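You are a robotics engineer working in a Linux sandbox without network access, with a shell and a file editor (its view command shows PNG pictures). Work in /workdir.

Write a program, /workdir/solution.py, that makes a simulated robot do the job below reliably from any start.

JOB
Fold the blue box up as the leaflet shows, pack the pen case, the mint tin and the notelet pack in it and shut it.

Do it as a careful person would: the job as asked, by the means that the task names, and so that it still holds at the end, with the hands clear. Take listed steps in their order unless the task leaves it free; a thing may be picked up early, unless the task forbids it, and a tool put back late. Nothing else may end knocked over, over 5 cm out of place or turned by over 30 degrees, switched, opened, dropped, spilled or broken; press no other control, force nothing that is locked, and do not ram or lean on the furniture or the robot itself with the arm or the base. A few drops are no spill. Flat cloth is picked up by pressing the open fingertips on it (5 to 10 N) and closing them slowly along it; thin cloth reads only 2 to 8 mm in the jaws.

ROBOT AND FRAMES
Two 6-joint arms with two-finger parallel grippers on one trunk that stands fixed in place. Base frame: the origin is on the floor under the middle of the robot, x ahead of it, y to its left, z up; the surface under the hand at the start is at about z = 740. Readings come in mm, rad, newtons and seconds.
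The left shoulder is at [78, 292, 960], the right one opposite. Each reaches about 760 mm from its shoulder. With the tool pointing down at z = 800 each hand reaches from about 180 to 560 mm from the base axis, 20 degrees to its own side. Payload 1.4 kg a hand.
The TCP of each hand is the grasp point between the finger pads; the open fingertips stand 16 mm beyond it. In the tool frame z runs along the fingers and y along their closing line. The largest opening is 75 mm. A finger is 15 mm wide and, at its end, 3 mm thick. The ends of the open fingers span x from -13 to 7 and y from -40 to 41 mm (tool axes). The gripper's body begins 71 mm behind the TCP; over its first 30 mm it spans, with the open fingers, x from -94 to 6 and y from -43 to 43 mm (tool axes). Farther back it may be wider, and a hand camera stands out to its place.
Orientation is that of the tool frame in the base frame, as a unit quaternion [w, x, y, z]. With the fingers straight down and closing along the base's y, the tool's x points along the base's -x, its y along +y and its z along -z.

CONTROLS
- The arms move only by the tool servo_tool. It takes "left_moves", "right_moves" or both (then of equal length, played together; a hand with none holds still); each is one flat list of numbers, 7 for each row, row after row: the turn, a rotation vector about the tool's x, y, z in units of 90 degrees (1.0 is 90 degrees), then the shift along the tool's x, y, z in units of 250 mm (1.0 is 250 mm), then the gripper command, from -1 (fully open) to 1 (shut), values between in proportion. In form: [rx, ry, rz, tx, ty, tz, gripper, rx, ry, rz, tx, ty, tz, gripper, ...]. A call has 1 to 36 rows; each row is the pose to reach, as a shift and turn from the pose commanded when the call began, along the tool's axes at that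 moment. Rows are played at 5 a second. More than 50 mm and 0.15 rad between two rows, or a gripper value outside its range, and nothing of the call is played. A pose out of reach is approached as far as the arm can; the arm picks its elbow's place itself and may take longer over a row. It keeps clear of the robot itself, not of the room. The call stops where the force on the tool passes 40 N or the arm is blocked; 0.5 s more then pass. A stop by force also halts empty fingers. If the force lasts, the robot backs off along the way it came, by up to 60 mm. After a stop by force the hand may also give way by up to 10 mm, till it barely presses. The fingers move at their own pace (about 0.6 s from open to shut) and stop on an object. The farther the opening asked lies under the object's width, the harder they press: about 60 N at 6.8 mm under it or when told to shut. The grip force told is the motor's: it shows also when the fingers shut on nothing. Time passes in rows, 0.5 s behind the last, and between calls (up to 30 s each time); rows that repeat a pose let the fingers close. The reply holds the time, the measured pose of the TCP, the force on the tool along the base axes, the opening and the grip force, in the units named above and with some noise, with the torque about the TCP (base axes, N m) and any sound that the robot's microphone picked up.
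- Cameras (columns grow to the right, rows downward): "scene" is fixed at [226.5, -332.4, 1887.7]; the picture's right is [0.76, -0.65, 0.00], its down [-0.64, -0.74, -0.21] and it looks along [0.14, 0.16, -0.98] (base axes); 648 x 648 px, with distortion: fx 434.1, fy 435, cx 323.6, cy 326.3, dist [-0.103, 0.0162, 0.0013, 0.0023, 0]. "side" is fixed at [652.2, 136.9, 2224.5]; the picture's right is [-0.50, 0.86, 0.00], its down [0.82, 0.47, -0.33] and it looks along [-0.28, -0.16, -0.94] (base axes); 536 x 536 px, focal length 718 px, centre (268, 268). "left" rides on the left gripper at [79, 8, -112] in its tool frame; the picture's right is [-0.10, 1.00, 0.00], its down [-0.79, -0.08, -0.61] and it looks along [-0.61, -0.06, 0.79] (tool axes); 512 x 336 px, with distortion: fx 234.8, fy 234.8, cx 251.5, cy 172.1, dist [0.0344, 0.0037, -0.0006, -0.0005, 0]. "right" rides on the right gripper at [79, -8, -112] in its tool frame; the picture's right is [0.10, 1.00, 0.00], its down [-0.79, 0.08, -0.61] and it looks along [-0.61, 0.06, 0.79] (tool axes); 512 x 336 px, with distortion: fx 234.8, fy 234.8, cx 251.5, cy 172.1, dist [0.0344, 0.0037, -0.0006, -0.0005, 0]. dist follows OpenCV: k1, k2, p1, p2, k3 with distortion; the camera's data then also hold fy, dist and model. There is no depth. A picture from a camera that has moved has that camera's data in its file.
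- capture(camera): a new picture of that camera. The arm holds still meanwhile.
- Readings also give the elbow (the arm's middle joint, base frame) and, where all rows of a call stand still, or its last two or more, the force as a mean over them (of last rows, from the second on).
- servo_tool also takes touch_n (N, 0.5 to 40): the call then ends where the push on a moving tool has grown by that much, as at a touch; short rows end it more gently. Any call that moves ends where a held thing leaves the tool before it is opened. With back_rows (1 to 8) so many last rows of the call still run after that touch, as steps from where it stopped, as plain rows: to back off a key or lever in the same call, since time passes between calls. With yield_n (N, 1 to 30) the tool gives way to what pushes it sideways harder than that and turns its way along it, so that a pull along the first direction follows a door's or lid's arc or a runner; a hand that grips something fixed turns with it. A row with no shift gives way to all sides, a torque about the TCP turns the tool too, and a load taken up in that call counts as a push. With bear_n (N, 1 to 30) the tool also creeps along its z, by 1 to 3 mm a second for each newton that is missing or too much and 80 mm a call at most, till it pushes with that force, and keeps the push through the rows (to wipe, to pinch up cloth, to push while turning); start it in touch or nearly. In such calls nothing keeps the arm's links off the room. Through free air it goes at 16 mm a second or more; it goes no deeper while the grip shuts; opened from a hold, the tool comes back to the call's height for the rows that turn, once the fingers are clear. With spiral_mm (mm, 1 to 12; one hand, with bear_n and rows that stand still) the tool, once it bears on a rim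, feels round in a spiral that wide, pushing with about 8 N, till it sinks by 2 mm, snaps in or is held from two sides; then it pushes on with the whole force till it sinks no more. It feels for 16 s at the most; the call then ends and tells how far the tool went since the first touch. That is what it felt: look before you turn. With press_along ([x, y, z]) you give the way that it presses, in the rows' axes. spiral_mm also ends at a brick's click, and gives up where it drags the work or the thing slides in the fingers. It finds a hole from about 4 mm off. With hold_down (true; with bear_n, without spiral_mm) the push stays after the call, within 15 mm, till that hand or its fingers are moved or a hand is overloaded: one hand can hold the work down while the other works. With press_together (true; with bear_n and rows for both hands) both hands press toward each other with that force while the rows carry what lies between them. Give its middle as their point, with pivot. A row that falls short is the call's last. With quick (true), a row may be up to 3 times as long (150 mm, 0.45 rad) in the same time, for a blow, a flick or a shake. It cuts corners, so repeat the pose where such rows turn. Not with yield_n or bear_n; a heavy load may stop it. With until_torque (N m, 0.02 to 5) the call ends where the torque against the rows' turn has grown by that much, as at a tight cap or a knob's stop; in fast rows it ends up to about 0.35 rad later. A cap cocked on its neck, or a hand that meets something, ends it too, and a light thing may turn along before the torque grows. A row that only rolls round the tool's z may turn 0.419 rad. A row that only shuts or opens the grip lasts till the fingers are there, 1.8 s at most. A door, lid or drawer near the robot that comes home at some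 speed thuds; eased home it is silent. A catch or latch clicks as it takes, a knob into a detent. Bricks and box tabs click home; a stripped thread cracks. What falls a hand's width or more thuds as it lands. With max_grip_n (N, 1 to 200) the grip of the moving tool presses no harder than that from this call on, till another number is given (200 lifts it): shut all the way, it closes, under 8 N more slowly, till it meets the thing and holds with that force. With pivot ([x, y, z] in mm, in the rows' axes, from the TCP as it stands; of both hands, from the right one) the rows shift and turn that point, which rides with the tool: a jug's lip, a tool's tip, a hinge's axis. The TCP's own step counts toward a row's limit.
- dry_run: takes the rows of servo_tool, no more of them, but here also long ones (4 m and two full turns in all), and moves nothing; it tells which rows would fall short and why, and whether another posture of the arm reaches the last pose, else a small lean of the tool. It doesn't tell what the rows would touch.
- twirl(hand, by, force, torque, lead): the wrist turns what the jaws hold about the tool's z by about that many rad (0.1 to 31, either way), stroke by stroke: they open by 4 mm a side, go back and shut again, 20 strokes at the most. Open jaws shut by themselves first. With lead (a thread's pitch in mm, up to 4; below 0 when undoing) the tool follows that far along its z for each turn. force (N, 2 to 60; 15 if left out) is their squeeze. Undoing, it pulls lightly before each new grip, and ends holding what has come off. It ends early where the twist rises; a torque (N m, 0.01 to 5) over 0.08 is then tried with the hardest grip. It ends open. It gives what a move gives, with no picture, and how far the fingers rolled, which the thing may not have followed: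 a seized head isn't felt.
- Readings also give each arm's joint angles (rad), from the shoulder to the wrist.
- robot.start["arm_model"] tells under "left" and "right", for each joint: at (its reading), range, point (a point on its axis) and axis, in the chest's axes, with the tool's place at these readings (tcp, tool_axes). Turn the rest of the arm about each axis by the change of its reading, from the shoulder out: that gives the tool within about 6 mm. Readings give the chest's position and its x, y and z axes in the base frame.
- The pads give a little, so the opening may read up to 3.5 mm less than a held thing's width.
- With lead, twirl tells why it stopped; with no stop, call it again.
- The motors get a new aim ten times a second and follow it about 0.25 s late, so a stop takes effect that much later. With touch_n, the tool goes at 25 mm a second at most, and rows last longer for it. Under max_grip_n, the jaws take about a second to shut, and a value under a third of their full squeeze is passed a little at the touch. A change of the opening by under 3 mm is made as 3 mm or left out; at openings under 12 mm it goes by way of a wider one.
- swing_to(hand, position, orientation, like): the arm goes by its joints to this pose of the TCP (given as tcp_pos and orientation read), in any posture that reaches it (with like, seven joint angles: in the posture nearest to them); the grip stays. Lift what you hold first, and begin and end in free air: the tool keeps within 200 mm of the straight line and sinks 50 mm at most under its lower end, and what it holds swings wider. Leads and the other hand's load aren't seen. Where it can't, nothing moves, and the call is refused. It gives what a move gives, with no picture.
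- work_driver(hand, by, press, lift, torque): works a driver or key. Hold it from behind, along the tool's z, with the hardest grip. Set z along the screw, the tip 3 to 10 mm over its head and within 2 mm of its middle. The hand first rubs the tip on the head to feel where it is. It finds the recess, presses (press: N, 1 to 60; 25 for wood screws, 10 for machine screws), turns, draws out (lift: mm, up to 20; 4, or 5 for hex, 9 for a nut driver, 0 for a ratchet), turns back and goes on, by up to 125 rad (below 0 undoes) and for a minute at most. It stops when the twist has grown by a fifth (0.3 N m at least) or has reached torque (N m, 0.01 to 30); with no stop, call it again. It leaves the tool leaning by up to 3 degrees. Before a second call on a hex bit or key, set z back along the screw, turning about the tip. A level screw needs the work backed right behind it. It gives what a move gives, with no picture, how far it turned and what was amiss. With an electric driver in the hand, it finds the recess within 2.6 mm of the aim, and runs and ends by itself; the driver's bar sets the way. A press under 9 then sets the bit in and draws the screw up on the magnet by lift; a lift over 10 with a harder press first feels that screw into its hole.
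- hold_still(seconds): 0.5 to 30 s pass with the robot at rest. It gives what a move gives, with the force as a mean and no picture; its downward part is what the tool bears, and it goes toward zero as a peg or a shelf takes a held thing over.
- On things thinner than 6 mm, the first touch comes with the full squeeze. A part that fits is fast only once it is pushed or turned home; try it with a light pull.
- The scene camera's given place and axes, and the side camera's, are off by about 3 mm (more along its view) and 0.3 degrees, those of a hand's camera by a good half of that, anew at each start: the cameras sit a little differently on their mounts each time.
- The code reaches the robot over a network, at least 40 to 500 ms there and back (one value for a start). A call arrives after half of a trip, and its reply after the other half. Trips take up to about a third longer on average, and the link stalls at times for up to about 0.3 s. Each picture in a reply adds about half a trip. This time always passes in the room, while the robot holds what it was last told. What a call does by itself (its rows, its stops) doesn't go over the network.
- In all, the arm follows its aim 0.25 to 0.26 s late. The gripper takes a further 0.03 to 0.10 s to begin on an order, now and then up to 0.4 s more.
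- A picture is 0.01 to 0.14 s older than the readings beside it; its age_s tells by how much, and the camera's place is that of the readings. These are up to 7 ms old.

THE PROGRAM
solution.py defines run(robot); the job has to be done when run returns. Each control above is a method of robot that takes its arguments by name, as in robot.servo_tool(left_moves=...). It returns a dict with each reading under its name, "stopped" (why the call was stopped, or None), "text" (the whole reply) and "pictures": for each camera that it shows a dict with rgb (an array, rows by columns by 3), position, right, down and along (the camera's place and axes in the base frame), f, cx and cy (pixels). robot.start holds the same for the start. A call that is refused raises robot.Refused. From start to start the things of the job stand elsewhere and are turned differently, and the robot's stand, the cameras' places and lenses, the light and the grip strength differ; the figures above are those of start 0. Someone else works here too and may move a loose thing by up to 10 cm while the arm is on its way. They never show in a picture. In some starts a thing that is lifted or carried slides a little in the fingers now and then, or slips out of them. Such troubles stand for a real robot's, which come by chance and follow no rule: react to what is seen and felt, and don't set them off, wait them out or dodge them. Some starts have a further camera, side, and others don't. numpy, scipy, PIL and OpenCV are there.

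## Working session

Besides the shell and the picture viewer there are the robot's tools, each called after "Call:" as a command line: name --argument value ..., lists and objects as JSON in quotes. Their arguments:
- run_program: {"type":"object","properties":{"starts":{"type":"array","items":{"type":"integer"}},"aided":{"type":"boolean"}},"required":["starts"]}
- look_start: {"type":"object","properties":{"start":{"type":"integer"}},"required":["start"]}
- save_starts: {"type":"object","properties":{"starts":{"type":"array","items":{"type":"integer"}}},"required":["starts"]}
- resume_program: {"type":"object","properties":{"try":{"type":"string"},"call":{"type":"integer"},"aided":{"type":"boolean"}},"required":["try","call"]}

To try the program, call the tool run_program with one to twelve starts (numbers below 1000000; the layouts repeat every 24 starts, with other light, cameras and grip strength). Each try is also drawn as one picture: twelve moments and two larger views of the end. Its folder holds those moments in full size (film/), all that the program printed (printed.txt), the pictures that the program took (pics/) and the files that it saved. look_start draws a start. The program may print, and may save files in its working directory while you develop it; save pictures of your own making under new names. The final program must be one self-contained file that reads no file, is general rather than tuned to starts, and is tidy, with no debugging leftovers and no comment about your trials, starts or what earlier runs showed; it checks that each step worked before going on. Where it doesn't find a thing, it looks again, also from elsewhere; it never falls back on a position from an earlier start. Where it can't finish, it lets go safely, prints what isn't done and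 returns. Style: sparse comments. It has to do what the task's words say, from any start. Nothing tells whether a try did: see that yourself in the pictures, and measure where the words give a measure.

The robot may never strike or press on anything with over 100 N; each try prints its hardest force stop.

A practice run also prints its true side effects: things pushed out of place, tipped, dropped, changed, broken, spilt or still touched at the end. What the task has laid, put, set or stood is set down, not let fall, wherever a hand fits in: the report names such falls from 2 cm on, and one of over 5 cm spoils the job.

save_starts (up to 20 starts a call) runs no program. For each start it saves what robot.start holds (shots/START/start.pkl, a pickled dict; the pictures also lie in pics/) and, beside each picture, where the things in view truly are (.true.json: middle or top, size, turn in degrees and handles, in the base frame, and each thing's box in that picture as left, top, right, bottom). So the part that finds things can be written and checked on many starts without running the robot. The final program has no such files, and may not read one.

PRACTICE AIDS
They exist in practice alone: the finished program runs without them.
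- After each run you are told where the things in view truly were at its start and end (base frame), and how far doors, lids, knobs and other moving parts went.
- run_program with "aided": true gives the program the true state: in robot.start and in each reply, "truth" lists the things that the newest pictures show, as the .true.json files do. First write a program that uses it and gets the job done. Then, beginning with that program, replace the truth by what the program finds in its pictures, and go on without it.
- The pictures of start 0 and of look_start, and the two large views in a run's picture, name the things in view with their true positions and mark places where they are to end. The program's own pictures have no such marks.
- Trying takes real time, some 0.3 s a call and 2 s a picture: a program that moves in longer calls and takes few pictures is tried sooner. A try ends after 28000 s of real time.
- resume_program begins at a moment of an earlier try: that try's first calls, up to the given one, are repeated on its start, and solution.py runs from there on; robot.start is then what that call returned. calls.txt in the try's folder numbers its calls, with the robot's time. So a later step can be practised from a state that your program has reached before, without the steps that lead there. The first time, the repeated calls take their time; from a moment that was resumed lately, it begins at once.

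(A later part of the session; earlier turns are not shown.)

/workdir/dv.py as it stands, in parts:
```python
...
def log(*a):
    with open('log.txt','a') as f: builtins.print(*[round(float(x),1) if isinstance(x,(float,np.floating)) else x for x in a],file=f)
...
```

Call:
run_program --starts '[0,9,13,22]' --aided true

```text
start 0: the program ran to its end; ended at 497 s after 319 calls; force stops 0; side effects: welcome front is still touched; picture: runs/043_start0/film.png
truly, at the start (base frame, mm): blue box middle [401.0, -12.0, 741.0], turned 161.0 degrees; pen case middle [265.0, -463.0, 750.0], turned 86.0 degrees; blue box inside top [400.0, -13.0, 743.0], turned 161.0 degrees; mint tin middle [258.0, 321.0, 750.0], turned -10.0 degrees; notelet pack middle [460.0, 296.0, 749.0], turned -165.0 degrees; blue box right front ear middle [324.0, 138.0, 741.0], turned to -0.0 degrees (shut 90.0, open 0.0); blue box wall top middle [447.0, 124.0, 741.0], turned to -0.0 degrees (shut 90.0, open 0.0); blue box inner wall middle [455.0, 149.0, 741.0], turned to 0.0 degrees (shut 90.0, open 0.0); blue box front wall middle [438.0, 98.0, 741.0], turned to -0.0 degrees (shut 90.0, open 0.0); blue box right side middle [287.0, 27.0, 741.0], turned to 0.0 degrees (shut 90.0, open 0.0); blue box right back ear middle [250.0, -83.0, 741.0], turned to 0.0 degrees (shut 90.0, open 0.0); blue box back wall middle [364.0, -122.0, 741.0], turned to -0.0 degrees (shut 90.0, open 0.0); blue box right lid wing middle [223.0, -194.0, 741.0], turned to 0.0 degrees (shut 90.0, open 0.0); blue box left front ear middle [553.0, 61.0, 741.0], turned to -0.0 degrees (shut 90.0, open 0.0); blue box lid middle [329.0, -226.0, 741.0], turned to 0.0 degrees (shut 90.0, open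 0.0); blue box left side middle [515.0, -50.0, 741.0], turned to 0.0 degrees (shut 90.0, open 0.0)
truly, at the end (base frame, mm): blue box middle [372.0, 13.0, 741.0], turned 173.0 degrees; pen case middle [265.0, -463.0, 750.0], turned 86.0 degrees; blue box inside top [372.0, 11.0, 743.0], turned 173.0 degrees; mint tin middle [265.0, 316.0, 750.0], turned -90.0 degrees; notelet pack middle [469.0, 317.0, 749.0], turned 179.0 degrees; blue box front wall middle [385.0, 128.0, 741.0], turned to -0.1 degrees (shut 90.0, open 0.0); blue box wall top middle [389.0, 155.0, 741.0], turned to 0.5 degrees (shut 90.0, open 0.0); blue box left back ear middle [464.0, -113.0, 765.0], turned to -13.1 degrees (shut 90.0, open 0.0); blue box inner wall middle [392.0, 182.0, 742.0], turned to 0.0 degrees (shut 90.0, open 0.0); blue box back wall middle [359.0, -102.0, 742.0], turned to 0.0 degrees (shut 90.0, open 0.0); blue box right front ear middle [284.0, 141.0, 765.0], turned to -7.5 degrees (shut 90.0, open 0.0); blue box left lid wing middle [456.0, -228.0, 742.0], turned to 0.6 degrees (shut 90.0, open 0.0); blue box left front ear middle [490.0, 117.0, 765.0], turned to -12.4 degrees (shut 90.0, open 0.0); blue box left side middle [471.0, 1.0, 766.0], turned to 84.1 degrees (shut 90.0, open 0.0); blue box lid middle [347.0, -212.0, 742.0], turned to -0.0 degrees (shut 90.0, open 0.0); blue box right back ear middle [291.0, -67.0, 767.0], turned to 89.4 degrees (shut 90.0, open 0.0)
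truly, parts that move: blue box right front ear turns from 90 (shut) to 0 (open) degrees: -0 at the start, -19.4 to -0 on the way, -7.5 at the end; blue box wall top turns from 90 (shut) to 0 (open) degrees: -0 at the start, -0.1 to 0.5 on the way, 0.5 at the end; blue box inner wall turns from 90 (shut) to 0 (open) degrees: 0 at the start, -0.1 to 0 on the way, 0 at the end; blue box front wall turns from 90 (shut) to 0 (open) degrees: -0 at the start, -0.1 to 0.9 on the way, -0.1 at the end; blue box right side turns from 90 (shut) to 0 (open) degrees: 0 at the start, 0 to 144.6 on the way, 85.9 at the end; blue box right back ear turns from 90 (shut) to 0 (open) degrees: 0 at the start, -19.8 to 150.6 on the way, 89.4 at the end; blue box back wall turns from 90 (shut) to 0 (open) degrees: -0 at the start, -1.1 to 0.5 on the way, 0 at the end; blue box right lid wing turns from 90 (shut) to 0 (open) degrees: 0 at the start, 0 to 0.6 on the way, 0.6 at the end

start 9: the program ran to its end; ended at 397 s after 265 calls; force stops 1, the hardest at 40 N; side effects: none; picture: runs/043_start9/film.png
truly, at the start (base frame, mm): blue box middle [490.0, -140.0, 741.0], turned -8.0 degrees; pen case middle [364.0, -404.0, 750.0], turned -27.0 degrees; blue box inside top [491.0, -139.0, 743.0], turned -8.0 degrees; mint tin middle [471.0, 363.0, 750.0], turned 0.0 degrees; notelet pack middle [483.0, 280.0, 749.0], turned 98.0 degrees; blue box left side middle [371.0, -124.0, 741.0], turned to 0.0 degrees (shut 90.0, open 0.0); blue box left lid wing middle [412.0, 102.0, 741.0], turned to 0.0 degrees (shut 90.0, open 0.0); blue box left back ear middle [387.0, -10.0, 741.0], turned to 0.0 degrees (shut 90.0, open 0.0); blue box left front ear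 middle [355.0, -241.0, 741.0], turned to -0.0 degrees (shut 90.0, open 0.0); blue box front wall middle [475.0, -255.0, 741.0], turned to -0.0 degrees (shut 90.0, open 0.0); blue box back wall middle [506.0, -26.0, 741.0], turned to -0.0 degrees (shut 90.0, open 0.0); blue box lid middle [521.0, 84.0, 741.0], turned to 0.0 degrees (shut 90.0, open 0.0); blue box wall top middle [471.0, -282.0, 741.0], turned to -0.0 degrees (shut 90.0, open 0.0); blue box inner wall middle [467.0, -309.0, 741.0], turned to 0.0 degrees (shut 90.0, open 0.0); blue box lid flap middle [535.0, 189.0, 741.0], turned to 0.0 degrees (shut 90.0, open 0.0); blue box right side middle [610.0, -157.0, 741.0], turned to 0.0 degrees (shut 90.0, open 0.0)
truly, at the end (base frame, mm): blue box middle [400.0, -6.0, 741.0], turned 5.0 degrees; pen case middle [364.0, -404.0, 750.0], turned -27.0 degrees; blue box inside top [400.0, -5.0, 743.0], turned 5.0 degrees; mint tin middle [483.0, 405.0, 750.0], turned -29.0 degrees; notelet pack middle [345.0, 419.0, 749.0], turned 151.0 degrees; blue box right side middle [520.0, 4.0, 742.0], turned to 1.2 degrees (shut 90.0, open 0.0); blue box right back ear middle [510.0, 119.0, 742.0], turned to 0.3 degrees (shut 90.0, open 0.0); blue box back wall middle [390.0, 109.0, 741.0], turned to -0.0 degrees (shut 90.0, open 0.0); blue box right front ear middle [531.0, -113.0, 742.0], turned to 0.6 degrees (shut 90.0, open 0.0); blue box right lid wing middle [490.0, 232.0, 742.0], turned to 0.0 degrees (shut 90.0, open 0.0); blue box front wall middle [411.0, -122.0, 742.0], turned to 0.0 degrees (shut 90.0, open 0.0); blue box lid middle [380.0, 219.0, 741.0], turned to 0.0 degrees (shut 90.0, open 0.0); blue box left side middle [302.0, -15.0, 766.0], turned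 to 85.7 degrees (shut 90.0, open 0.0); blue box left back ear middle [289.0, 99.0, 765.0], turned to -7.3 degrees (shut 90.0, open 0.0); blue box wall top middle [413.0, -149.0, 742.0], turned to 0.0 degrees (shut 90.0, open 0.0); blue box inner wall middle [415.0, -176.0, 742.0], turned to 0.0 degrees (shut 90.0, open 0.0)
truly, parts that move: blue box left side turns from 90 (shut) to 0 (open) degrees: 0 at the start, 0 to 144.3 on the way, 85.7 at the end; blue box left lid wing turns from 90 (shut) to 0 (open) degrees: 0 at the start, 0 to 0.1 on the way, 0.1 at the end; blue box left back ear turns from 90 (shut) to 0 (open) degrees: 0 at the start, -19.1 to 0 on the way, -7.3 at the end; blue box left front ear turns from 90 (shut) to 0 (open) degrees: -0 at the start, -18.7 to -0 on the way, -7 at the end; blue box front wall turns from 90 (shut) to 0 (open) degrees: -0 at the start, -0 to 1 on the way, 0 at the end; blue box back wall turns from 90 (shut) to 0 (open) degrees: -0 at the start, -1.3 to 0.1 on the way, -0 at the end; blue box lid turns from 90 (shut) to 0 (open) degrees: 0 at the start, 0 to 0 on the way, 0 at the end; blue box wall top turns from 90 (shut) to 0 (open) degrees: -0 at the start, -0 to -0 on the way, 0 at the end

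start 13: the program ran to its end; ended at 478 s after 338 calls; force stops 0; side effects: welcome front is still touched; picture: runs/043_start13/film.png
truly, at the start (base frame, mm): blue box middle [423.0, -59.0, 741.0], turned -173.0 degrees; pen case middle [368.0, -504.0, 750.0], turned -171.0 degrees; blue box inside top [423.0, -60.0, 743.0], turned -173.0 degrees; mint tin middle [483.0, 285.0, 750.0], turned 78.0 degrees; notelet pack middle [363.0, 291.0, 749.0], turned 121.0 degrees; blue box right back ear middle [317.0, -187.0, 741.0], turned to 0.0 degrees (shut 90.0, open 0.0); blue box right side middle [303.0, -73.0, 741.0], turned to 0.0 degrees (shut 90.0, open 0.0); blue box back wall middle [437.0, -174.0, 741.0], turned to -0.0 degrees (shut 90.0, open 0.0); blue box right front ear middle [290.0, 44.0, 741.0], turned to -0.0 degrees (shut 90.0, open 0.0); blue box inner wall middle [403.0, 110.0, 741.0], turned to 0.0 degrees (shut 90.0, open 0.0); blue box right lid wing middle [340.0, -300.0, 741.0], turned to 0.0 degrees (shut 90.0, open 0.0); blue box wall top middle [406.0, 83.0, 741.0], turned to -0.0 degrees (shut 90.0, open 0.0); blue box front wall middle [410.0, 56.0, 741.0], turned to -0.0 degrees (shut 90.0, open 0.0); blue box lid middle [450.0, -283.0, 741.0], turned to 0.0 degrees (shut 90.0, open 0.0); blue box left back ear middle [556.0, -159.0, 741.0], turned to 0.0 degrees (shut 90.0, open 0.0); blue box left side middle [543.0, -45.0, 741.0], turned to 0.0 degrees (shut 90.0, open 0.0)
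truly, at the end (base frame, mm): blue box middle [398.0, 6.0, 742.0], turned 174.0 degrees; pen case middle [368.0, -504.0, 750.0], turned -171.0 degrees; blue box inside top [398.0, 4.0, 743.0], turned 174.0 degrees; mint tin middle [492.0, 311.0, 750.0], turned 179.0 degrees; notelet pack middle [372.0, 335.0, 749.0], turned -120.0 degrees; blue box front wall middle [411.0, 121.0, 741.0], turned to -0.1 degrees (shut 90.0, open 0.0); blue box wall top middle [414.0, 148.0, 741.0], turned to 0.5 degrees (shut 90.0, open 0.0); blue box left back ear middle [495.0, -120.0, 762.0], turned to -12.1 degrees (shut 90.0, open 0.0); blue box inner wall middle [417.0, 175.0, 742.0], turned to 0.0 degrees (shut 90.0, open 0.0); blue box back wall middle [386.0, -109.0, 742.0], turned to -0.0 degrees (shut 90.0, open 0.0); blue box right front ear middle [310.0, 133.0, 765.0], turned to -5.7 degrees (shut 90.0, open 0.0); blue box left lid wing middle [483.0, -234.0, 742.0], turned to 0.1 degrees (shut 90.0, open 0.0); blue box left front ear middle [521.0, 110.0, 762.0], turned to -12.5 degrees (shut 90.0, open 0.0); blue box left side middle [502.0, -5.0, 764.0], turned to 70.8 degrees (shut 90.0, open 0.0); blue box lid middle [374.0, -219.0, 741.0], turned to 0.0 degrees (shut 90.0, open 0.0); blue box right back ear middle [317.0, -76.0, 768.0], turned to 87.0 degrees (shut 90.0, open 0.0)
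truly, parts that move: blue box right back ear turns from 90 (shut) to 0 (open) degrees: 0 at the start, -18 to 147 on the way, 87 at the end; blue box right side turns from 90 (shut) to 0 (open) degrees: 0 at the start, 0 to 143.9 on the way, 85.3 at the end; blue box back wall turns from 90 (shut) to 0 (open) degrees: -0 at the start, -0.9 to 0.4 on the way, -0 at the end; blue box right front ear turns from 90 (shut) to 0 (open) degrees: -0 at the start, -17.6 to -0 on the way, -5.7 at the end; blue box inner wall turns from 90 (shut) to 0 (open) degrees: 0 at the start, 0 to 0 on the way, 0 at the end; blue box right lid wing turns from 90 (shut) to 0 (open) degrees: 0 at the start, 0 to 0.9 on the way, 0.8 at the end; blue box wall top turns from 90 (shut) to 0 (open) degrees: -0 at the start, -0.1 to 0.5 on the way, 0.5 at the end; blue box front wall turns from 90 (shut) to 0 (open) degrees: -0 at the start, -0.4 to 1 on the way, -0.1 at the end

start 22: the program ran to its end; ended at 735 s after 569 calls; force stops 2, the hardest at 40 N; side effects: none; picture: runs/043_start22/film.png
truly, at the start (base frame, mm): blue box middle [409.0, 120.0, 741.0], turned 174.0 degrees; pen case middle [337.0, -337.0, 750.0], turned 70.0 degrees; blue box inside top [409.0, 119.0, 743.0], turned 174.0 degrees; mint tin middle [261.0, 372.0, 750.0], turned -102.0 degrees; notelet pack middle [405.0, 409.0, 749.0], turned -178.0 degrees; blue box right back ear middle [278.0, 17.0, 741.0], turned to 0.0 degrees (shut 90.0, open 0.0); blue box right lid wing middle [277.0, -98.0, 741.0], turned to 0.0 degrees (shut 90.0, open 0.0); blue box back wall middle [398.0, 5.0, 741.0], turned to -0.0 degrees (shut 90.0, open 0.0); blue box right side middle [289.0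, 132.0, 741.0], turned to 0.0 degrees (shut 90.0, open 0.0); blue box lid middle [388.0, -105.0, 741.0], turned to 0.0 degrees (shut 90.0, open 0.0); blue box right front ear middle [301.0, 249.0, 741.0], turned to -0.0 degrees (shut 90.0, open 0.0); blue box front wall middle [420.0, 235.0, 741.0], turned to -0.0 degrees (shut 90.0, open 0.0); blue box wall top middle [423.0, 263.0, 741.0], turned to -0.0 degrees (shut 90.0, open 0.0); blue box inner wall middle [426.0, 289.0, 741.0], turned to 0.0 degrees (shut 90.0, open 0.0); blue box lid flap middle [377.0, -211.0, 741.0], turned to 0.0 degrees (shut 90.0, open 0.0); blue box left back ear middle [518.0, -6.0, 741.0], turned to 0.0 degrees (shut 90.0, open 0.0)
truly, at the end (base frame, mm): blue box middle [364.0, 30.0, 741.0], turned -178.0 degrees; pen case middle [343.0, -411.0, 750.0], turned -179.0 degrees; blue box inside top [364.0, 28.0, 743.0], turned -178.0 degrees; mint tin middle [261.0, 372.0, 750.0], turned -102.0 degrees; notelet pack middle [405.0, 409.0, 749.0], turned -178.0 degrees; blue box left side middle [484.0, 34.0, 748.0], turned to 14.5 degrees (shut 90.0, open 0.0); box leaflet middle [659.0, 24.0, 873.0], turned -94.0 degrees; blue box left back ear middle [488.0, -81.0, 748.0], turned to 0.2 degrees (shut 90.0, open 0.0); blue box left front ear middle [480.0, 151.0, 748.0], turned to 0.2 degrees (shut 90.0, open 0.0); blue box back wall middle [368.0, -86.0, 741.0], turned to 0.0 degrees (shut 90.0, open 0.0); blue box front wall middle [360.0, 146.0, 742.0], turned to 0.1 degrees (shut 90.0, open 0.0); blue box right lid wing middle [261.0, -203.0, 742.0], turned to 0.1 degrees (shut 90.0, open 0.0); blue box wall top middle [359.0, 173.0, 742.0], turned to -0.0 degrees (shut 90.0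, open 0.0); blue box lid flap middle [376.0, -302.0, 741.0], turned to 0.0 degrees (shut 90.0, open 0.0); blue box left lid wing middle [483.0, -196.0, 742.0], turned to 0.2 degrees (shut 90.0, open 0.0); blue box inner wall middle [358.0, 200.0, 742.0], turned to -0.0 degrees (shut 90.0, open 0.0)
truly, parts that move: blue box right back ear turns from 90 (shut) to 0 (open) degrees: 0 at the start, 0 to 0.2 on the way, 0.1 at the end; blue box right lid wing turns from 90 (shut) to 0 (open) degrees: 0 at the start, 0 to 0.1 on the way, 0.1 at the end; blue box back wall turns from 90 (shut) to 0 (open) degrees: -0 at the start, -0.2 to 0.2 on the way, 0 at the end; blue box right side turns from 90 (shut) to 0 (open) degrees: 0 at the start, 0 to 119.6 on the way, 68 at the end; blue box lid turns from 90 (shut) to 0 (open) degrees: 0 at the start, -0.1 to 0.1 on the way, -0 at the end; blue box right front ear turns from 90 (shut) to 0 (open) degrees: -0 at the start, -0 to 0.2 on the way, 0.1 at the end; blue box front wall turns from 90 (shut) to 0 (open) degrees: -0 at the start, -0 to 0.5 on the way, 0.1 at the end; blue box wall top turns from 90 (shut) to 0 (open) degrees: -0 at the start, -0.1 to -0 on the way, -0 at the end
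```

```bash
cd /workdir; cat > lg.sh <<'E'
#!/bin/bash
# lg.sh run_start from to : compact log between steps
sed -n "/^STEP $2 /,/^STEP $3 /p" /workdir/runs/$1/log.txt | sed -e 's/  */ /g; s/\[ /[/g; s/ \]/]/g; s/\. / /g; s/\.\]/]/g' | cut -c1-${4:-170}
E
chmod +x lg.sh; ./lg.sh 043_start0 0 13 | head -120
```

```text
STEP 0 find the box call 0 t 0 real 0
 look 0.57 4 [401 -12 161.5] err [-7.7 0.4 -0]
 look 0.84 35 [401 -12 161.5] err [-1.9 1.3 0.4]
 calib [-0.6 0 0.3 0.5 -0.3 0.6] [0.1 -0.1 0.3 -0.7 -0.3 0.7]
STEP 1 find the things call 35 t 71 real 92
 item 37 pen case scene 0 [265.1 -471] 88.5 e 16.0 true [265.0, -463.0, 750.0] 86.0 0
 item 38 pen case side 0 [277.4 -427.3] 80.0 e 64.7 true [265.0, -463.0, 750.0] 86.0 0
 item 39 pen case right 0 [263.2 -461.8] 85.0 e 4.5 true [265.0, -463.0, 750.0] 86.0 0
 item 41 mint tin scene 0 [255.4 319.4] 168.7 e 0.9 true [258.0, 321.0, 750.0] 170.0 0
 item 43 notelet pack scene 0 [456.7 295.1] 15.9 e 4.6 true [460.0, 296.0, 749.0] 15.0 0
 plan [380 10 176] [440 110 150] edge 157.5 leaflet [645.6 -43.8] 246.8
STEP 2 set the pen case aside call 43 t 80 real 108
STEP 3 set the mint tin aside call 43 t 80 real 108
 item 45 mint tin left 0 [250.4 322.2] 168.7 e 1.4 true [258.0, 321.0, 750.0] 170.0 0
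 46 pick l at [246.5 -267.3 30.1] lag [-2.4 1.7 1.1] F [0 0 0] w 69.1 0
 47 pick l at [247.6 -268.5 5.9] lag [-1.3 0.5 0.9] F [0 1 1] w 69.1 0
 48 pick l at [249.3 -269.3 5.1] lag [0.3 -0.3 0.1] F [0 0 1] w 44.5 35
 49 pick l at [252 -268.7 21.7] lag [3 0.3 -3.3] F [0 0 -2] w 44.5 35
 look 0.88 52 [400.9 -11.9 161.4] err [-1.6 0.9 0.1]
 item 52 mint tin left 20 [257.5 333.8] 0.0 e 34.0 true [264.0, 316.0, 768.0] 90.0 0
 53 put l at [239 -268.6 23.2] lag [-0.2 1.3 -1.8] F [-1 -1 -1] w 44.5 34
 54 put l at [238.7 -268.7 5] lag [-0.5 1.2 1] F [-1 0 2] w 44.5 35
 55 put l at [238.7 -269.9 5.3] lag [-0.4 -0 1.3] F [-1 0 0] w 57.3 0
 56 put l at [240.2 -268.9 83.8] lag [1.1 0.9 -0.2] F [0 -1 -3] w 57.3 0
 57 put l at [240.3 -268.9 84.3] lag [1.1 0.9 0.3] F [0 -1 -1] w 74.9 0
 item 58 mint tin left 0 [258.8 317.5] 90.0 e 4.0 true [265.0, 316.0, 750.0] 90.0 0
STEP 4 set the notelet pack aside call 58 t 100 real 137
 item 60 notelet pack left 0 [455 298.2] 15.9 e 2.5 true [460.0, 296.0, 749.0] 15.0 0
 61 pick l at [44.8 -309.6 32.4] lag [-2.5 1.7 3.4] F [4 0 2] w 74.9 0
 62 pick l at [47.9 -312.5 5.1] lag [0.5 -1.3 0.1] F [1 0 2] w 74.9 0
 63 pick l at [48.9 -311.2 3.8] lag [1.5 0 -1.2] F [-2 -1 0] w 49.3 35
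 64 pick l at [52.5 -310.7 15.2] lag [5.1 0.5 -9.8] F [2 0 -1] w 49.3 34
 look 0.91 67 [401 -12 161.5] err [-3.2 1.1 0.6]
 item 67 notelet pack left 20 [458.8 318.8] 0.0 e 8.5 true [466.0, 316.0, 771.0] 0.0 0
 68 put l at [48.8 -333.1 25] lag [0.4 1.4 0] F [2 1 1] w 49.3 34
 69 put l at [46.3 -335.9 5.7] lag [-2.1 -1.3 1.7] F [0 0 0] w 49.3 34
 70 put l at [47.6 -334.5 4.6] lag [-0.7 0 0.6] F [3 1 0] w 62.1 0
 71 put l at [49.2 -333.9 80.5] lag [0.8 0.6 -3.5] F [0 -1 -1] w 62.1 0
 72 put l at [48.6 -334.1 82] lag [0.3 0.4 -2] F [-2 0 0] w 74.9 0
 item 73 notelet pack left 0 [463.8 320] 0.0 e 1.5 true [469.0, 317.0, 749.0] 179.0 0
STEP 5 lift a side call 73 t 120 real 164
 look 0.83 76 [400.8 -12 161.4] err [-2.3 1.6 0.4]
 78 hook r at [79.1 7.9 16.2] lag [-1 -2 5.2] F [1 -2 0] w 74.9 0
 79 hook r at [85.2 16.1 -3.7] lag [5.1 6.3 -5.7] F [-1 2 27] w 74.6 0
 80 hook r at [85.4 17.8 -5.4] lag [5.3 8 -7.4] F [1 1 28] w 63.4 6
 81 hook r at [74.9 12.7 -5.6] lag [-5.2 2.9 -7.6] F [1 1 22] w 32.3 0
 true 85 [393 -9.2 161.6] s+=7
 86 hook r at [73.6 12.4 25.3] lag [1.8 2.7 -6.7] F [1 4 1] w 74.9 0
 look 0.80 89 [393.6 -10 161.9] err [-2.3 1.6 0.2]
 91 hook r at [81.1 8.4 14.8] lag [0.9 -1 3.8] F [-1 1 1] w 74.9 0
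 92 hook r at [84.9 14.1 -2.6] lag [4.7 4.6 -4.6] F [0 4 26] w 74.9 0
 93 hook r at [86 15.9 -3.1] lag [5.8 6.4 -5.1] F [0 2 26] w 66.2 6
 94 hook r at [83.3 12.4 -0.5] lag [3.1 2.9 -2.5] F [1 -1 19] w 53.4 6
 true 98 [396.2 -12.2 161.6] s+=42
 99 hook r at [82.5 9.8 28.1] lag [-0.8 1.2 -3.9] F [-2 -4 -1] w 74.9 0
 look 0.81 102 [400.4 -15 161.3] err [-2.2 1.4 0.1] s+=20
 104 hook r at [92.5 6.6 14.2] lag [-0.5 -3 3.2] F [-1 -3 0] w 65.9 0
 105 hook r at [96.3 10.9 0] lag [3.3 1.3 -2] F [-1 -3 18] w 65.9 0
 106 hook r at [98 11.8 0.2] lag [5 2.2 -1.8] F [-1 1 17] w 43.8 4
 107 hook r at [100.2 10.7 4.2] lag [7.3 1.1 2.2] F [3 1 19] w 39.7 20
 true 111 [397 -14.4 160.9] s+=60
 112 hook r at [89.9 11.8 27.7] lag [0.4 2.1 -4.3] F [-2 -2 -1] w 74.9 0
 look 0.80 115 [399.2 -16 160.9] err [-1.9 2.1 0.3] s+=32
 117 hook r at [93 6.5 13.8] lag [0.1 -2.6 2.8] F [1 1 1] w 65.9 0
 118 hook r at [95.8 10.9 0] lag [2.9 1.7 -2] F [-2 1 21] w 65.9 0
 119 hook r at [95.4 12.2 -0.2] lag [2.5 3 -2.2] F [1 2 23] w 48.0 0
 120 hook r at [83.2 9.9 -7.7] lag [-9.7 0.8 -9.7] F [-2 -2 13] w 2.6 49
 true 124 [393.8 -13.6 161.5] s+=117
 125 lift_side r at [90.3 8.9 11.3] lag [-0.2 0.2 5.6] F [5 4 3] w 2.6 25
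 true 129 [399.6 -15 161.3] tilt=2
 130 lift_side r at [97.1 9.4 4.8] lag [-1.7 -0.2 -1.7] F [0 -3 1] w 2.6 24
STEP 6 bring the blank within reach call 132 t 199 real 293
 look 0.80 136 [403 -17.8 160.8] err [-1.7 -1.9 0.1] tilt=0 s+=68
 138 pinch l at [93.7 -6.5 26.8] lag [-3.9 0.9 3.3] F [-3 2 0] w 57.0 0
 139 pinch l at [95.3 -6.7 15.8] lag [-2.3 0.8 0.3] F [1 -1 1] w 1.9 61
 140 drag l at [119.5 -3.6 15.8] lag [-7.1 -0.6 0.3] F [-3 0 1] w 1.9 60
 look 0.81 144 [389.6 7.6 174.5] err [-0.6 0.7 0.4]
STEP 7 lift the other side call 144 t 218 real 324
 look 0.73 147 [389.6 7.6 174.5] err [-1.1 2.1 0.3]
 149 hook r at [-78.3 36.5 17.3] lag [-1.9 -1.2 6.3] F [-2 -2 1] w 73.3 0
 150 hook r at [-73.4 40.7 -2.9] lag [3.1 3.1 -4.9] F [-1 -1 26] w 73.3 0
 151 hook r at [-75.5 40.4 -2.5] lag [1 2.7 -4.5] F [-1 -1 27] w 66.9 16
 !! 152 ['right hand out of reach, approached as far as the arm can: row 8 (row 8: the arm would meet the other arm; short by 6.0 mm and 0.052 rad)', 'the right forearm l
FAILED 152 the arm fell short ['lift_side', 'hook', 'go', 'move', 'move']
 true 155 [389.2 7.6 174.5] s-=36
 !! 159 ['right hand out of reach, approached as far as the arm can: row 2 (row 2: the arm would meet the other arm; short by 25.0 mm and 0.0 rad)', 'stopped in row 3 (ri
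 !! 160 ['left hand out of reach, approached as far as the arm can: row 1 (row 1: the arm would meet the other arm; short by 15.0 mm and 0.07 rad)']
 look 0.84 165 [388 6.9 174.4] err [-1.4 1.2 0.2]
 look 0.72 168 [388 7 174.5] err [-1.4 2.1 0.4] s-=16
 170 hook r at [-79.3 40.6 11.3] lag [9.8 3 0.3] F [9 5 2] w 65.6 0
 171 hook r at [-83.2 41.4 -0.3] lag [5.9 3.8 -2.3] F [4 0 21] w 65.3 0
 172 hook r at [-94.9 40.5 -0.6] lag [-5.7 3 -2.6] F [-4 -3 21] w 44.5 21
 173 hook r at [-97 38 0.7] lag [-7.9 0.4 -1.3] F [-3 -2 16] w 39.7 20
 true 176 [390 6.8 175.1] s-=55
 177 hook r at [-84.1 39.2 26.5] lag [2.5 0.7 -5.5] F [6 3 1] w 74.9 0
 look 0.73 180 [383 6.2 175.4] err [-1.7 2.7 0.2] s-=28(23)
 182 hook r at [-76.2 42.5 5.5] lag [12.5 5.3 -5.5] F [6 4 0] w 65.9 0
 183 hook r at [-85 39.6 -0.1] lag [3.7 2.4 -2.1] F [0 -2 19] w 65.6 0
 184 hook r at [-89.7 37.4 0] lag [-0.9 0.3 -2] F [4 2 20] w 38.1 19
 185 hook r at [-81.2 36 -8.3] lag [7.5 -1.1 -10.3] F [-3 0 14] w 5.4 7
 true 188 [384.8 6.2 175.2] s-=118
 189 lift_side r at [-91.7 32.4 5.6] lag [-1.4 -4.7 -0.1] F [-1 0 0] w 2.6 21
 true 192 [379.2 8.2 175.2]
 193 lift_side r at [-93.7 37.1 5.4] lag [4.8 -1.5 -1.1] F [5 4 1] w 2.6 20
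STEP 8 fold a side up call 195 t 298 real 456
 look 0.89 199 [375 9 175.5] err [-2 2.8 0.3] s-=69
 201 pinch r at [108.6 12.4 27] lag [9.9 4.6 3.5] F [0 0 2] w 56.0 0
 202 pinch r at [101.3 7.7 15.3] lag [2.7 -0.1 -0.2] F [1 0 0] w 1.9 60
 203 crease r at [80.9 5.8 12.1] lag [-5.8 -2 3.4] F [6 3 8] w 2.6 59
 !! 204 ['the right forearm leant on something, up to 8 N']
 true 206 [381 15.2 175.8] s+=145 e++=-20 e+-=-19
 !! 207 ['the right forearm leant on something, up to 8 N']
 207 crease r at [108.3 16.4 10.4] lag [3.3 2.5 -5.1] F [-2 -1 0] w 25.9 0
 208 crease r at [108.8 15.8 80.2] lag [-0.1 1.9 -5.2] F [1 0 -2] w 25.9 0
STEP 9 fold a side up call 208 t 324 real 501
 look 0.75 212 [373 10.6 175] err [-3.1 0.2 0.5] s+=86 e+-=-8(0)
 214 pinch l at [-90.8 -61 27.4] lag [2.2 -5.4 3.9] F [-1 0 2] w 57.0 0
 215 pinch l at [-90.6 -56 16.4] lag [2.3 -0.3 0.9] F [0 -1 1] w 1.9 60
 216 crease l at [-80.9 -52.5 8.8] lag [0 3.1 0.1] F [-1 -1 12] w 3.5 60
 true 219 [371 7.8 174.3] e++=-8 s-=148 e-+=-28 e--=-28
```

```bash
cd /workdir && for s in 9 22; do echo "#### $s"; ./lg.sh 043_start$s 5 15 150 | grep -v "pinch\|lift_side [lr]\|look" | awk '/ hook /{n++; if(n%5==1||$0~/w 7[0-9.]* 0$/)next} {print}' | head -42; done; echo "### 13"; ./lg.sh 043_start13 5 10 130| grep "STEP\|true\|FAIL\|!!"
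```

```text
#### 9
STEP 5 lift a side call 71 t 113 real 153
 78 hook r at [97.2 -82.5 -5.6] lag [10.9 -3.4 -7.6] F [2 -2 25] w 64.1 11
 79 hook r at [78.6 -81 -5.9] lag [-7.7 -2 -7.9] F [-2 1 18] w 35.3 0
 true 83 [486 140.6 188.4]
 91 hook r at [96.5 -80.7 -4.9] lag [10.4 -2 -6.9] F [2 -1 24] w 65.2 14
 92 hook r at [78.5 -79.5 -5.4] lag [-7.6 -0.8 -7.4] F [2 0 20] w 36.4 0
 true 96 [480.6 140.6 189.1]
 104 hook r at [99 -82.1 -5.5] lag [13 -3.4 -7.5] F [-3 0 26] w 65.2 6
 105 hook r at [77.4 -79.8 -8.1] lag [-8.6 -1.1 -10.1] F [1 0 18] w 25.9 0
 true 109 [474 141.2 190.1] s+=2
 117 hook r at [96.7 -82.6 -5] lag [11 -3.6 -7] F [3 -2 24] w 64.4 7
 118 hook r at [94.3 -81.3 -2.6] lag [8.6 -2.3 -4.6] F [4 0 21] w 47.2 3
 true 122 [476.6 141.2 189.6] s+=37
 129 hook r at [106.3 -81.3 -0] lag [7 -2.7 -2] F [-3 0 17] w 66.6 0
 130 hook r at [105.8 -81.5 0.3] lag [6.5 -2.9 -1.7] F [3 0 20] w 46.4 9
 131 hook r at [107.6 -82 7.1] lag [8.3 -3.4 5.1] F [3 1 18] w 32.8 22
 true 135 [475.6 141.6 189.8] s+=62
 142 hook r at [105.3 -80.5 -1.1] lag [6.4 -1.9 -3.1] F [-4 0 18] w 65.9 0
 143 hook r at [101.4 -81.1 0.4] lag [2.5 -2.5 -1.6] F [1 1 20] w 40.7 4
 144 hook r at [92 -80.8 -7] lag [-6.9 -2.1 -9] F [4 -2 15] w 2.2 53
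 true 148 [475 140.4 189.3] s+=119
 true 153 [485.2 140 189.4]
STEP 6 bring the blank within reach call 156 t 227 real 345
 164 drag r at [212.3 79.9 16.4] lag [-3.4 -0.7 0.9] F [0 -4 1] w 2.2 54
STEP 7 lift the other side call 168 t 243 real 375
 175 hook r at [-69.1 -46.4 -2.8] lag [1.3 0.5 -4.8] F [5 -2 26] w 66.6 14
 176 hook r at [-54 -48.9 -9.1] lag [16.5 -2 -11.1] F [3 1 26] w 41.0 0
 !! 177 ['stopped (right hand): the force on the tool passed its limit at 40 N (the readings are from after the stop); the commanded pose is now the m
 true 179 [395.2 7.2 175.9]
 true 183 [395.2 7.2 175.9]
STEP 8 fold a side up call 186 t 270 real 412
 194 crease l at [88.8 1 15.5] lag [-5.1 -2.3 6.8] F [6 3 9] w 2.9 53
 true 197 [405 10.6 176.2] s+=144 e++=-19 e+-=-19
 198 crease l at [118.2 11.4 9.6] lag [2 4.5 -5.8] F [-1 0 -1] w 25.9 0
 199 crease l at [122.8 12.5 80] lag [2.7 5.6 -5.4] F [0 0 -2] w 25.9 0
STEP 9 fold a side up call 199 t 300 real 462
 true 208 [400 6.4 175] e+-=-7
 true 227 [400 6.4 175]
 true 246 [400 6.4 175]
 true 265 [400 6.4 175]
#### 22
STEP 5 lift a side call 57 t 90 real 124
 64 hook l at [84.6 -8.3 -5.1] lag [12.4 -6.2 -7.1] F [1 -1 27] w 63.4 6
 65 hook l at [71.2 -4.3 -3] lag [-1.1 -2.2 -5] F [2 -2 22] w 40.3 0
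 true 69 [402 121 175.1] s+=8
 77 hook l at [84.9 -8 -4.8] lag [12.2 -6.1 -6.8] F [0 -1 27] w 64.8 6
 78 hook l at [81 -4.5 -2.1] lag [8.3 -2.5 -4.1] F [-4 2 20] w 43.7 14
 true 82 [405.2 120.6 174.8] s+=41
 89 hook l at [91.7 -5.5 -0.6] lag [6.4 -3 -2.6] F [1 -1 20] w 65.9 0
 90 hook l at [88 -6.7 -0.3] lag [2.7 -4.3 -2.3] F [5 0 26] w 44.2 14
 91 hook l at [90.8 -5.2 4] lag [5.5 -2.7 2] F [1 0 18] w 38.7 20
 true 95 [404.6 121 174.7] s+=62
 102 hook l at [91.1 -5.6 -0.6] lag [5.1 -2.8 -2.6] F [0 -1 20] w 65.7 0
 103 hook l at [86.9 -6.5 0.2] lag [0.9 -3.7 -1.8] F [0 1 17] w 38.1 6
 !! 104 ['stopped in row 1 (left hand): the force on the tool passed its limit at 40 N (the readings are from after the stop); the commanded pose is n
FAILED 104 stopped in row 1 (left hand): the force on the tool passed its limit at 40 N (the readings are from after the stop); the commanded pose is 
 true 107 [403.4 121 175.3] s+=57
 122 hook l at [92.4 -3.9 11.8] lag [6 -1.2 0.8] F [0 -1 2] w 65.7 0
 123 hook l at [92.4 -6 -0.7] lag [6.1 -3.3 -2.7] F [1 -1 20] w 65.7 0
 125 hook l at [89.1 -2.9 7.8] lag [2.8 -0.2 5.8] F [-4 1 20] w 28.1 18
 true 128 [407.8 121 175.2] s+=120
 true 132 [412.6 119 175.3]
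STEP 6 bring the blank within reach call 135 t 187 real 273
 143 drag l at [115.6 101.9 15.7] lag [-2.5 -1.1 0.2] F [3 -3 0] w 2.1 52
STEP 7 lift the other side call 147 t 199 real 295
 154 hook l at [-80.9 -35.5 -1.6] lag [1.6 -5.9 -3.6] F [-1 2 27] w 69.3 13
 !! 156 ['stopped (left hand): the force on the tool passed its limit at 40 N (the readings are from after the stop); the commanded pose is now the me
 true 158 [384.4 21.4 177.2] s-=19
 164 hook l at [-139.8 2.7 108.5] lag [-45.2 32.3 97.5] F [11 -5 -2] w 65.8 0
 165 hook l at [-124.8 -17.8 16.6] lag [-30.2 11.8 14.6] F [2 0 2] w 65.8 0
 166 hook l at [-121.5 -19.2 10.7] lag [-26.9 10.5 8.7] F [1 -1 0] w 41.8 0
 true 170 [381.8 21.2 177.6]
 176 hook l at [-139.4 3.6 108.7] lag [-44.7 33.1 97.7] F [7 -3 0] w 66.4 0
 177 hook l at [-124.9 -16.3 17] lag [-30.2 13.2 15] F [3 0 1] w 66.4 0
 178 hook l at [-122.4 -20.1 10.8] lag [-27.7 9.5 8.8] F [6 -3 0] w 46.4 0
 true 182 [382.2 21.2 177.6]
 188 hook l at [-140.8 4.4 108.9] lag [-45.7 34.1 97.9] F [10 -6 -3] w 66.0 0
 189 hook l at [-125.6 -17.1 17] lag [-30.5 12.5 15] F [-2 2 0] w 66.0 0
 190 hook l at [-121.6 -19.9 11.5] lag [-26.5 9.8 9.5] F [3 -1 -1] w 34.3 0
 true 194 [375.2 21.2 178.8]
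 200 hook l at [-138 5 106.3] lag [-43.3 34.7 95.3] F [7 -4 0] w 66.0 0
 201 hook l at [-124.4 -16.4 15.7] lag [-29.8 13.3 13.7] F [6 -3 1] w 66.0 0
 202 hook l at [-121.6 -19.5 10.3] lag [-26.9 10.2 8.3] F [2 -2 -1] w 34.1 0
### 13
STEP 5 lift a side call 76 t 110 real 157
 true 87 [422 -58.8 186.9] s+=45
 true 99 [423 -58.8 186.2] s+=60
 true 111 [418.2 -58.2 186.7] s+=117
 true 115 [425.4 -64.8 186.4] tilt=2
STEP 6 bring the blank within reach call 118 t 165 real 245
STEP 7 lift the other side call 130 t 176 real 263
 !! 138 ['right hand out of reach, approached as far as the arm can: row 7 (row 7: the arm would meet the other arm; short by 5.0 
FAILED 138 the arm fell short ['lift_side', 'hook', 'go', 'move', 'move']
 true 141 [395.6 -1 175.3] s-=6
 !! 142 ['the right forearm leant on something, up to 5 N']
 !! 143 ['the left forearm leant on something, up to 4 N']
 !! 145 ['right hand out of reach, approached as far as the arm can: row 2 (row 2: the arm would meet the other arm; short by 17.0
 !! 147 ['right hand out of reach, approached as far as the arm can: row 17 (row 17: joint 4 at its end (1 is at the shoulder); sh
 true 162 [370.2 -43.6 171.3] s-=53
 true 174 [357.8 -43.4 172.5] s-=66
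 true 186 [355.6 -44.6 172.3] s-=113
 true 190 [354.8 -44 172.2] s-=116
STEP 8 fold a side up call 193 t 261 real 407
 !! 214 ['the right forearm leant on something, up to 6 N']
 true 216 [399.6 3.6 175.4] s+=144 e++=-18 e+-=-18
 !! 217 ['the right forearm leant on something, up to 6 N']
STEP 9 fold a side up call 218 t 305 real 479
 true 229 [391.8 -2 174.7] s-=148 e-+=-28 e--=-28
STEP 10 fold an ear in call 231 t 330 real 521
```

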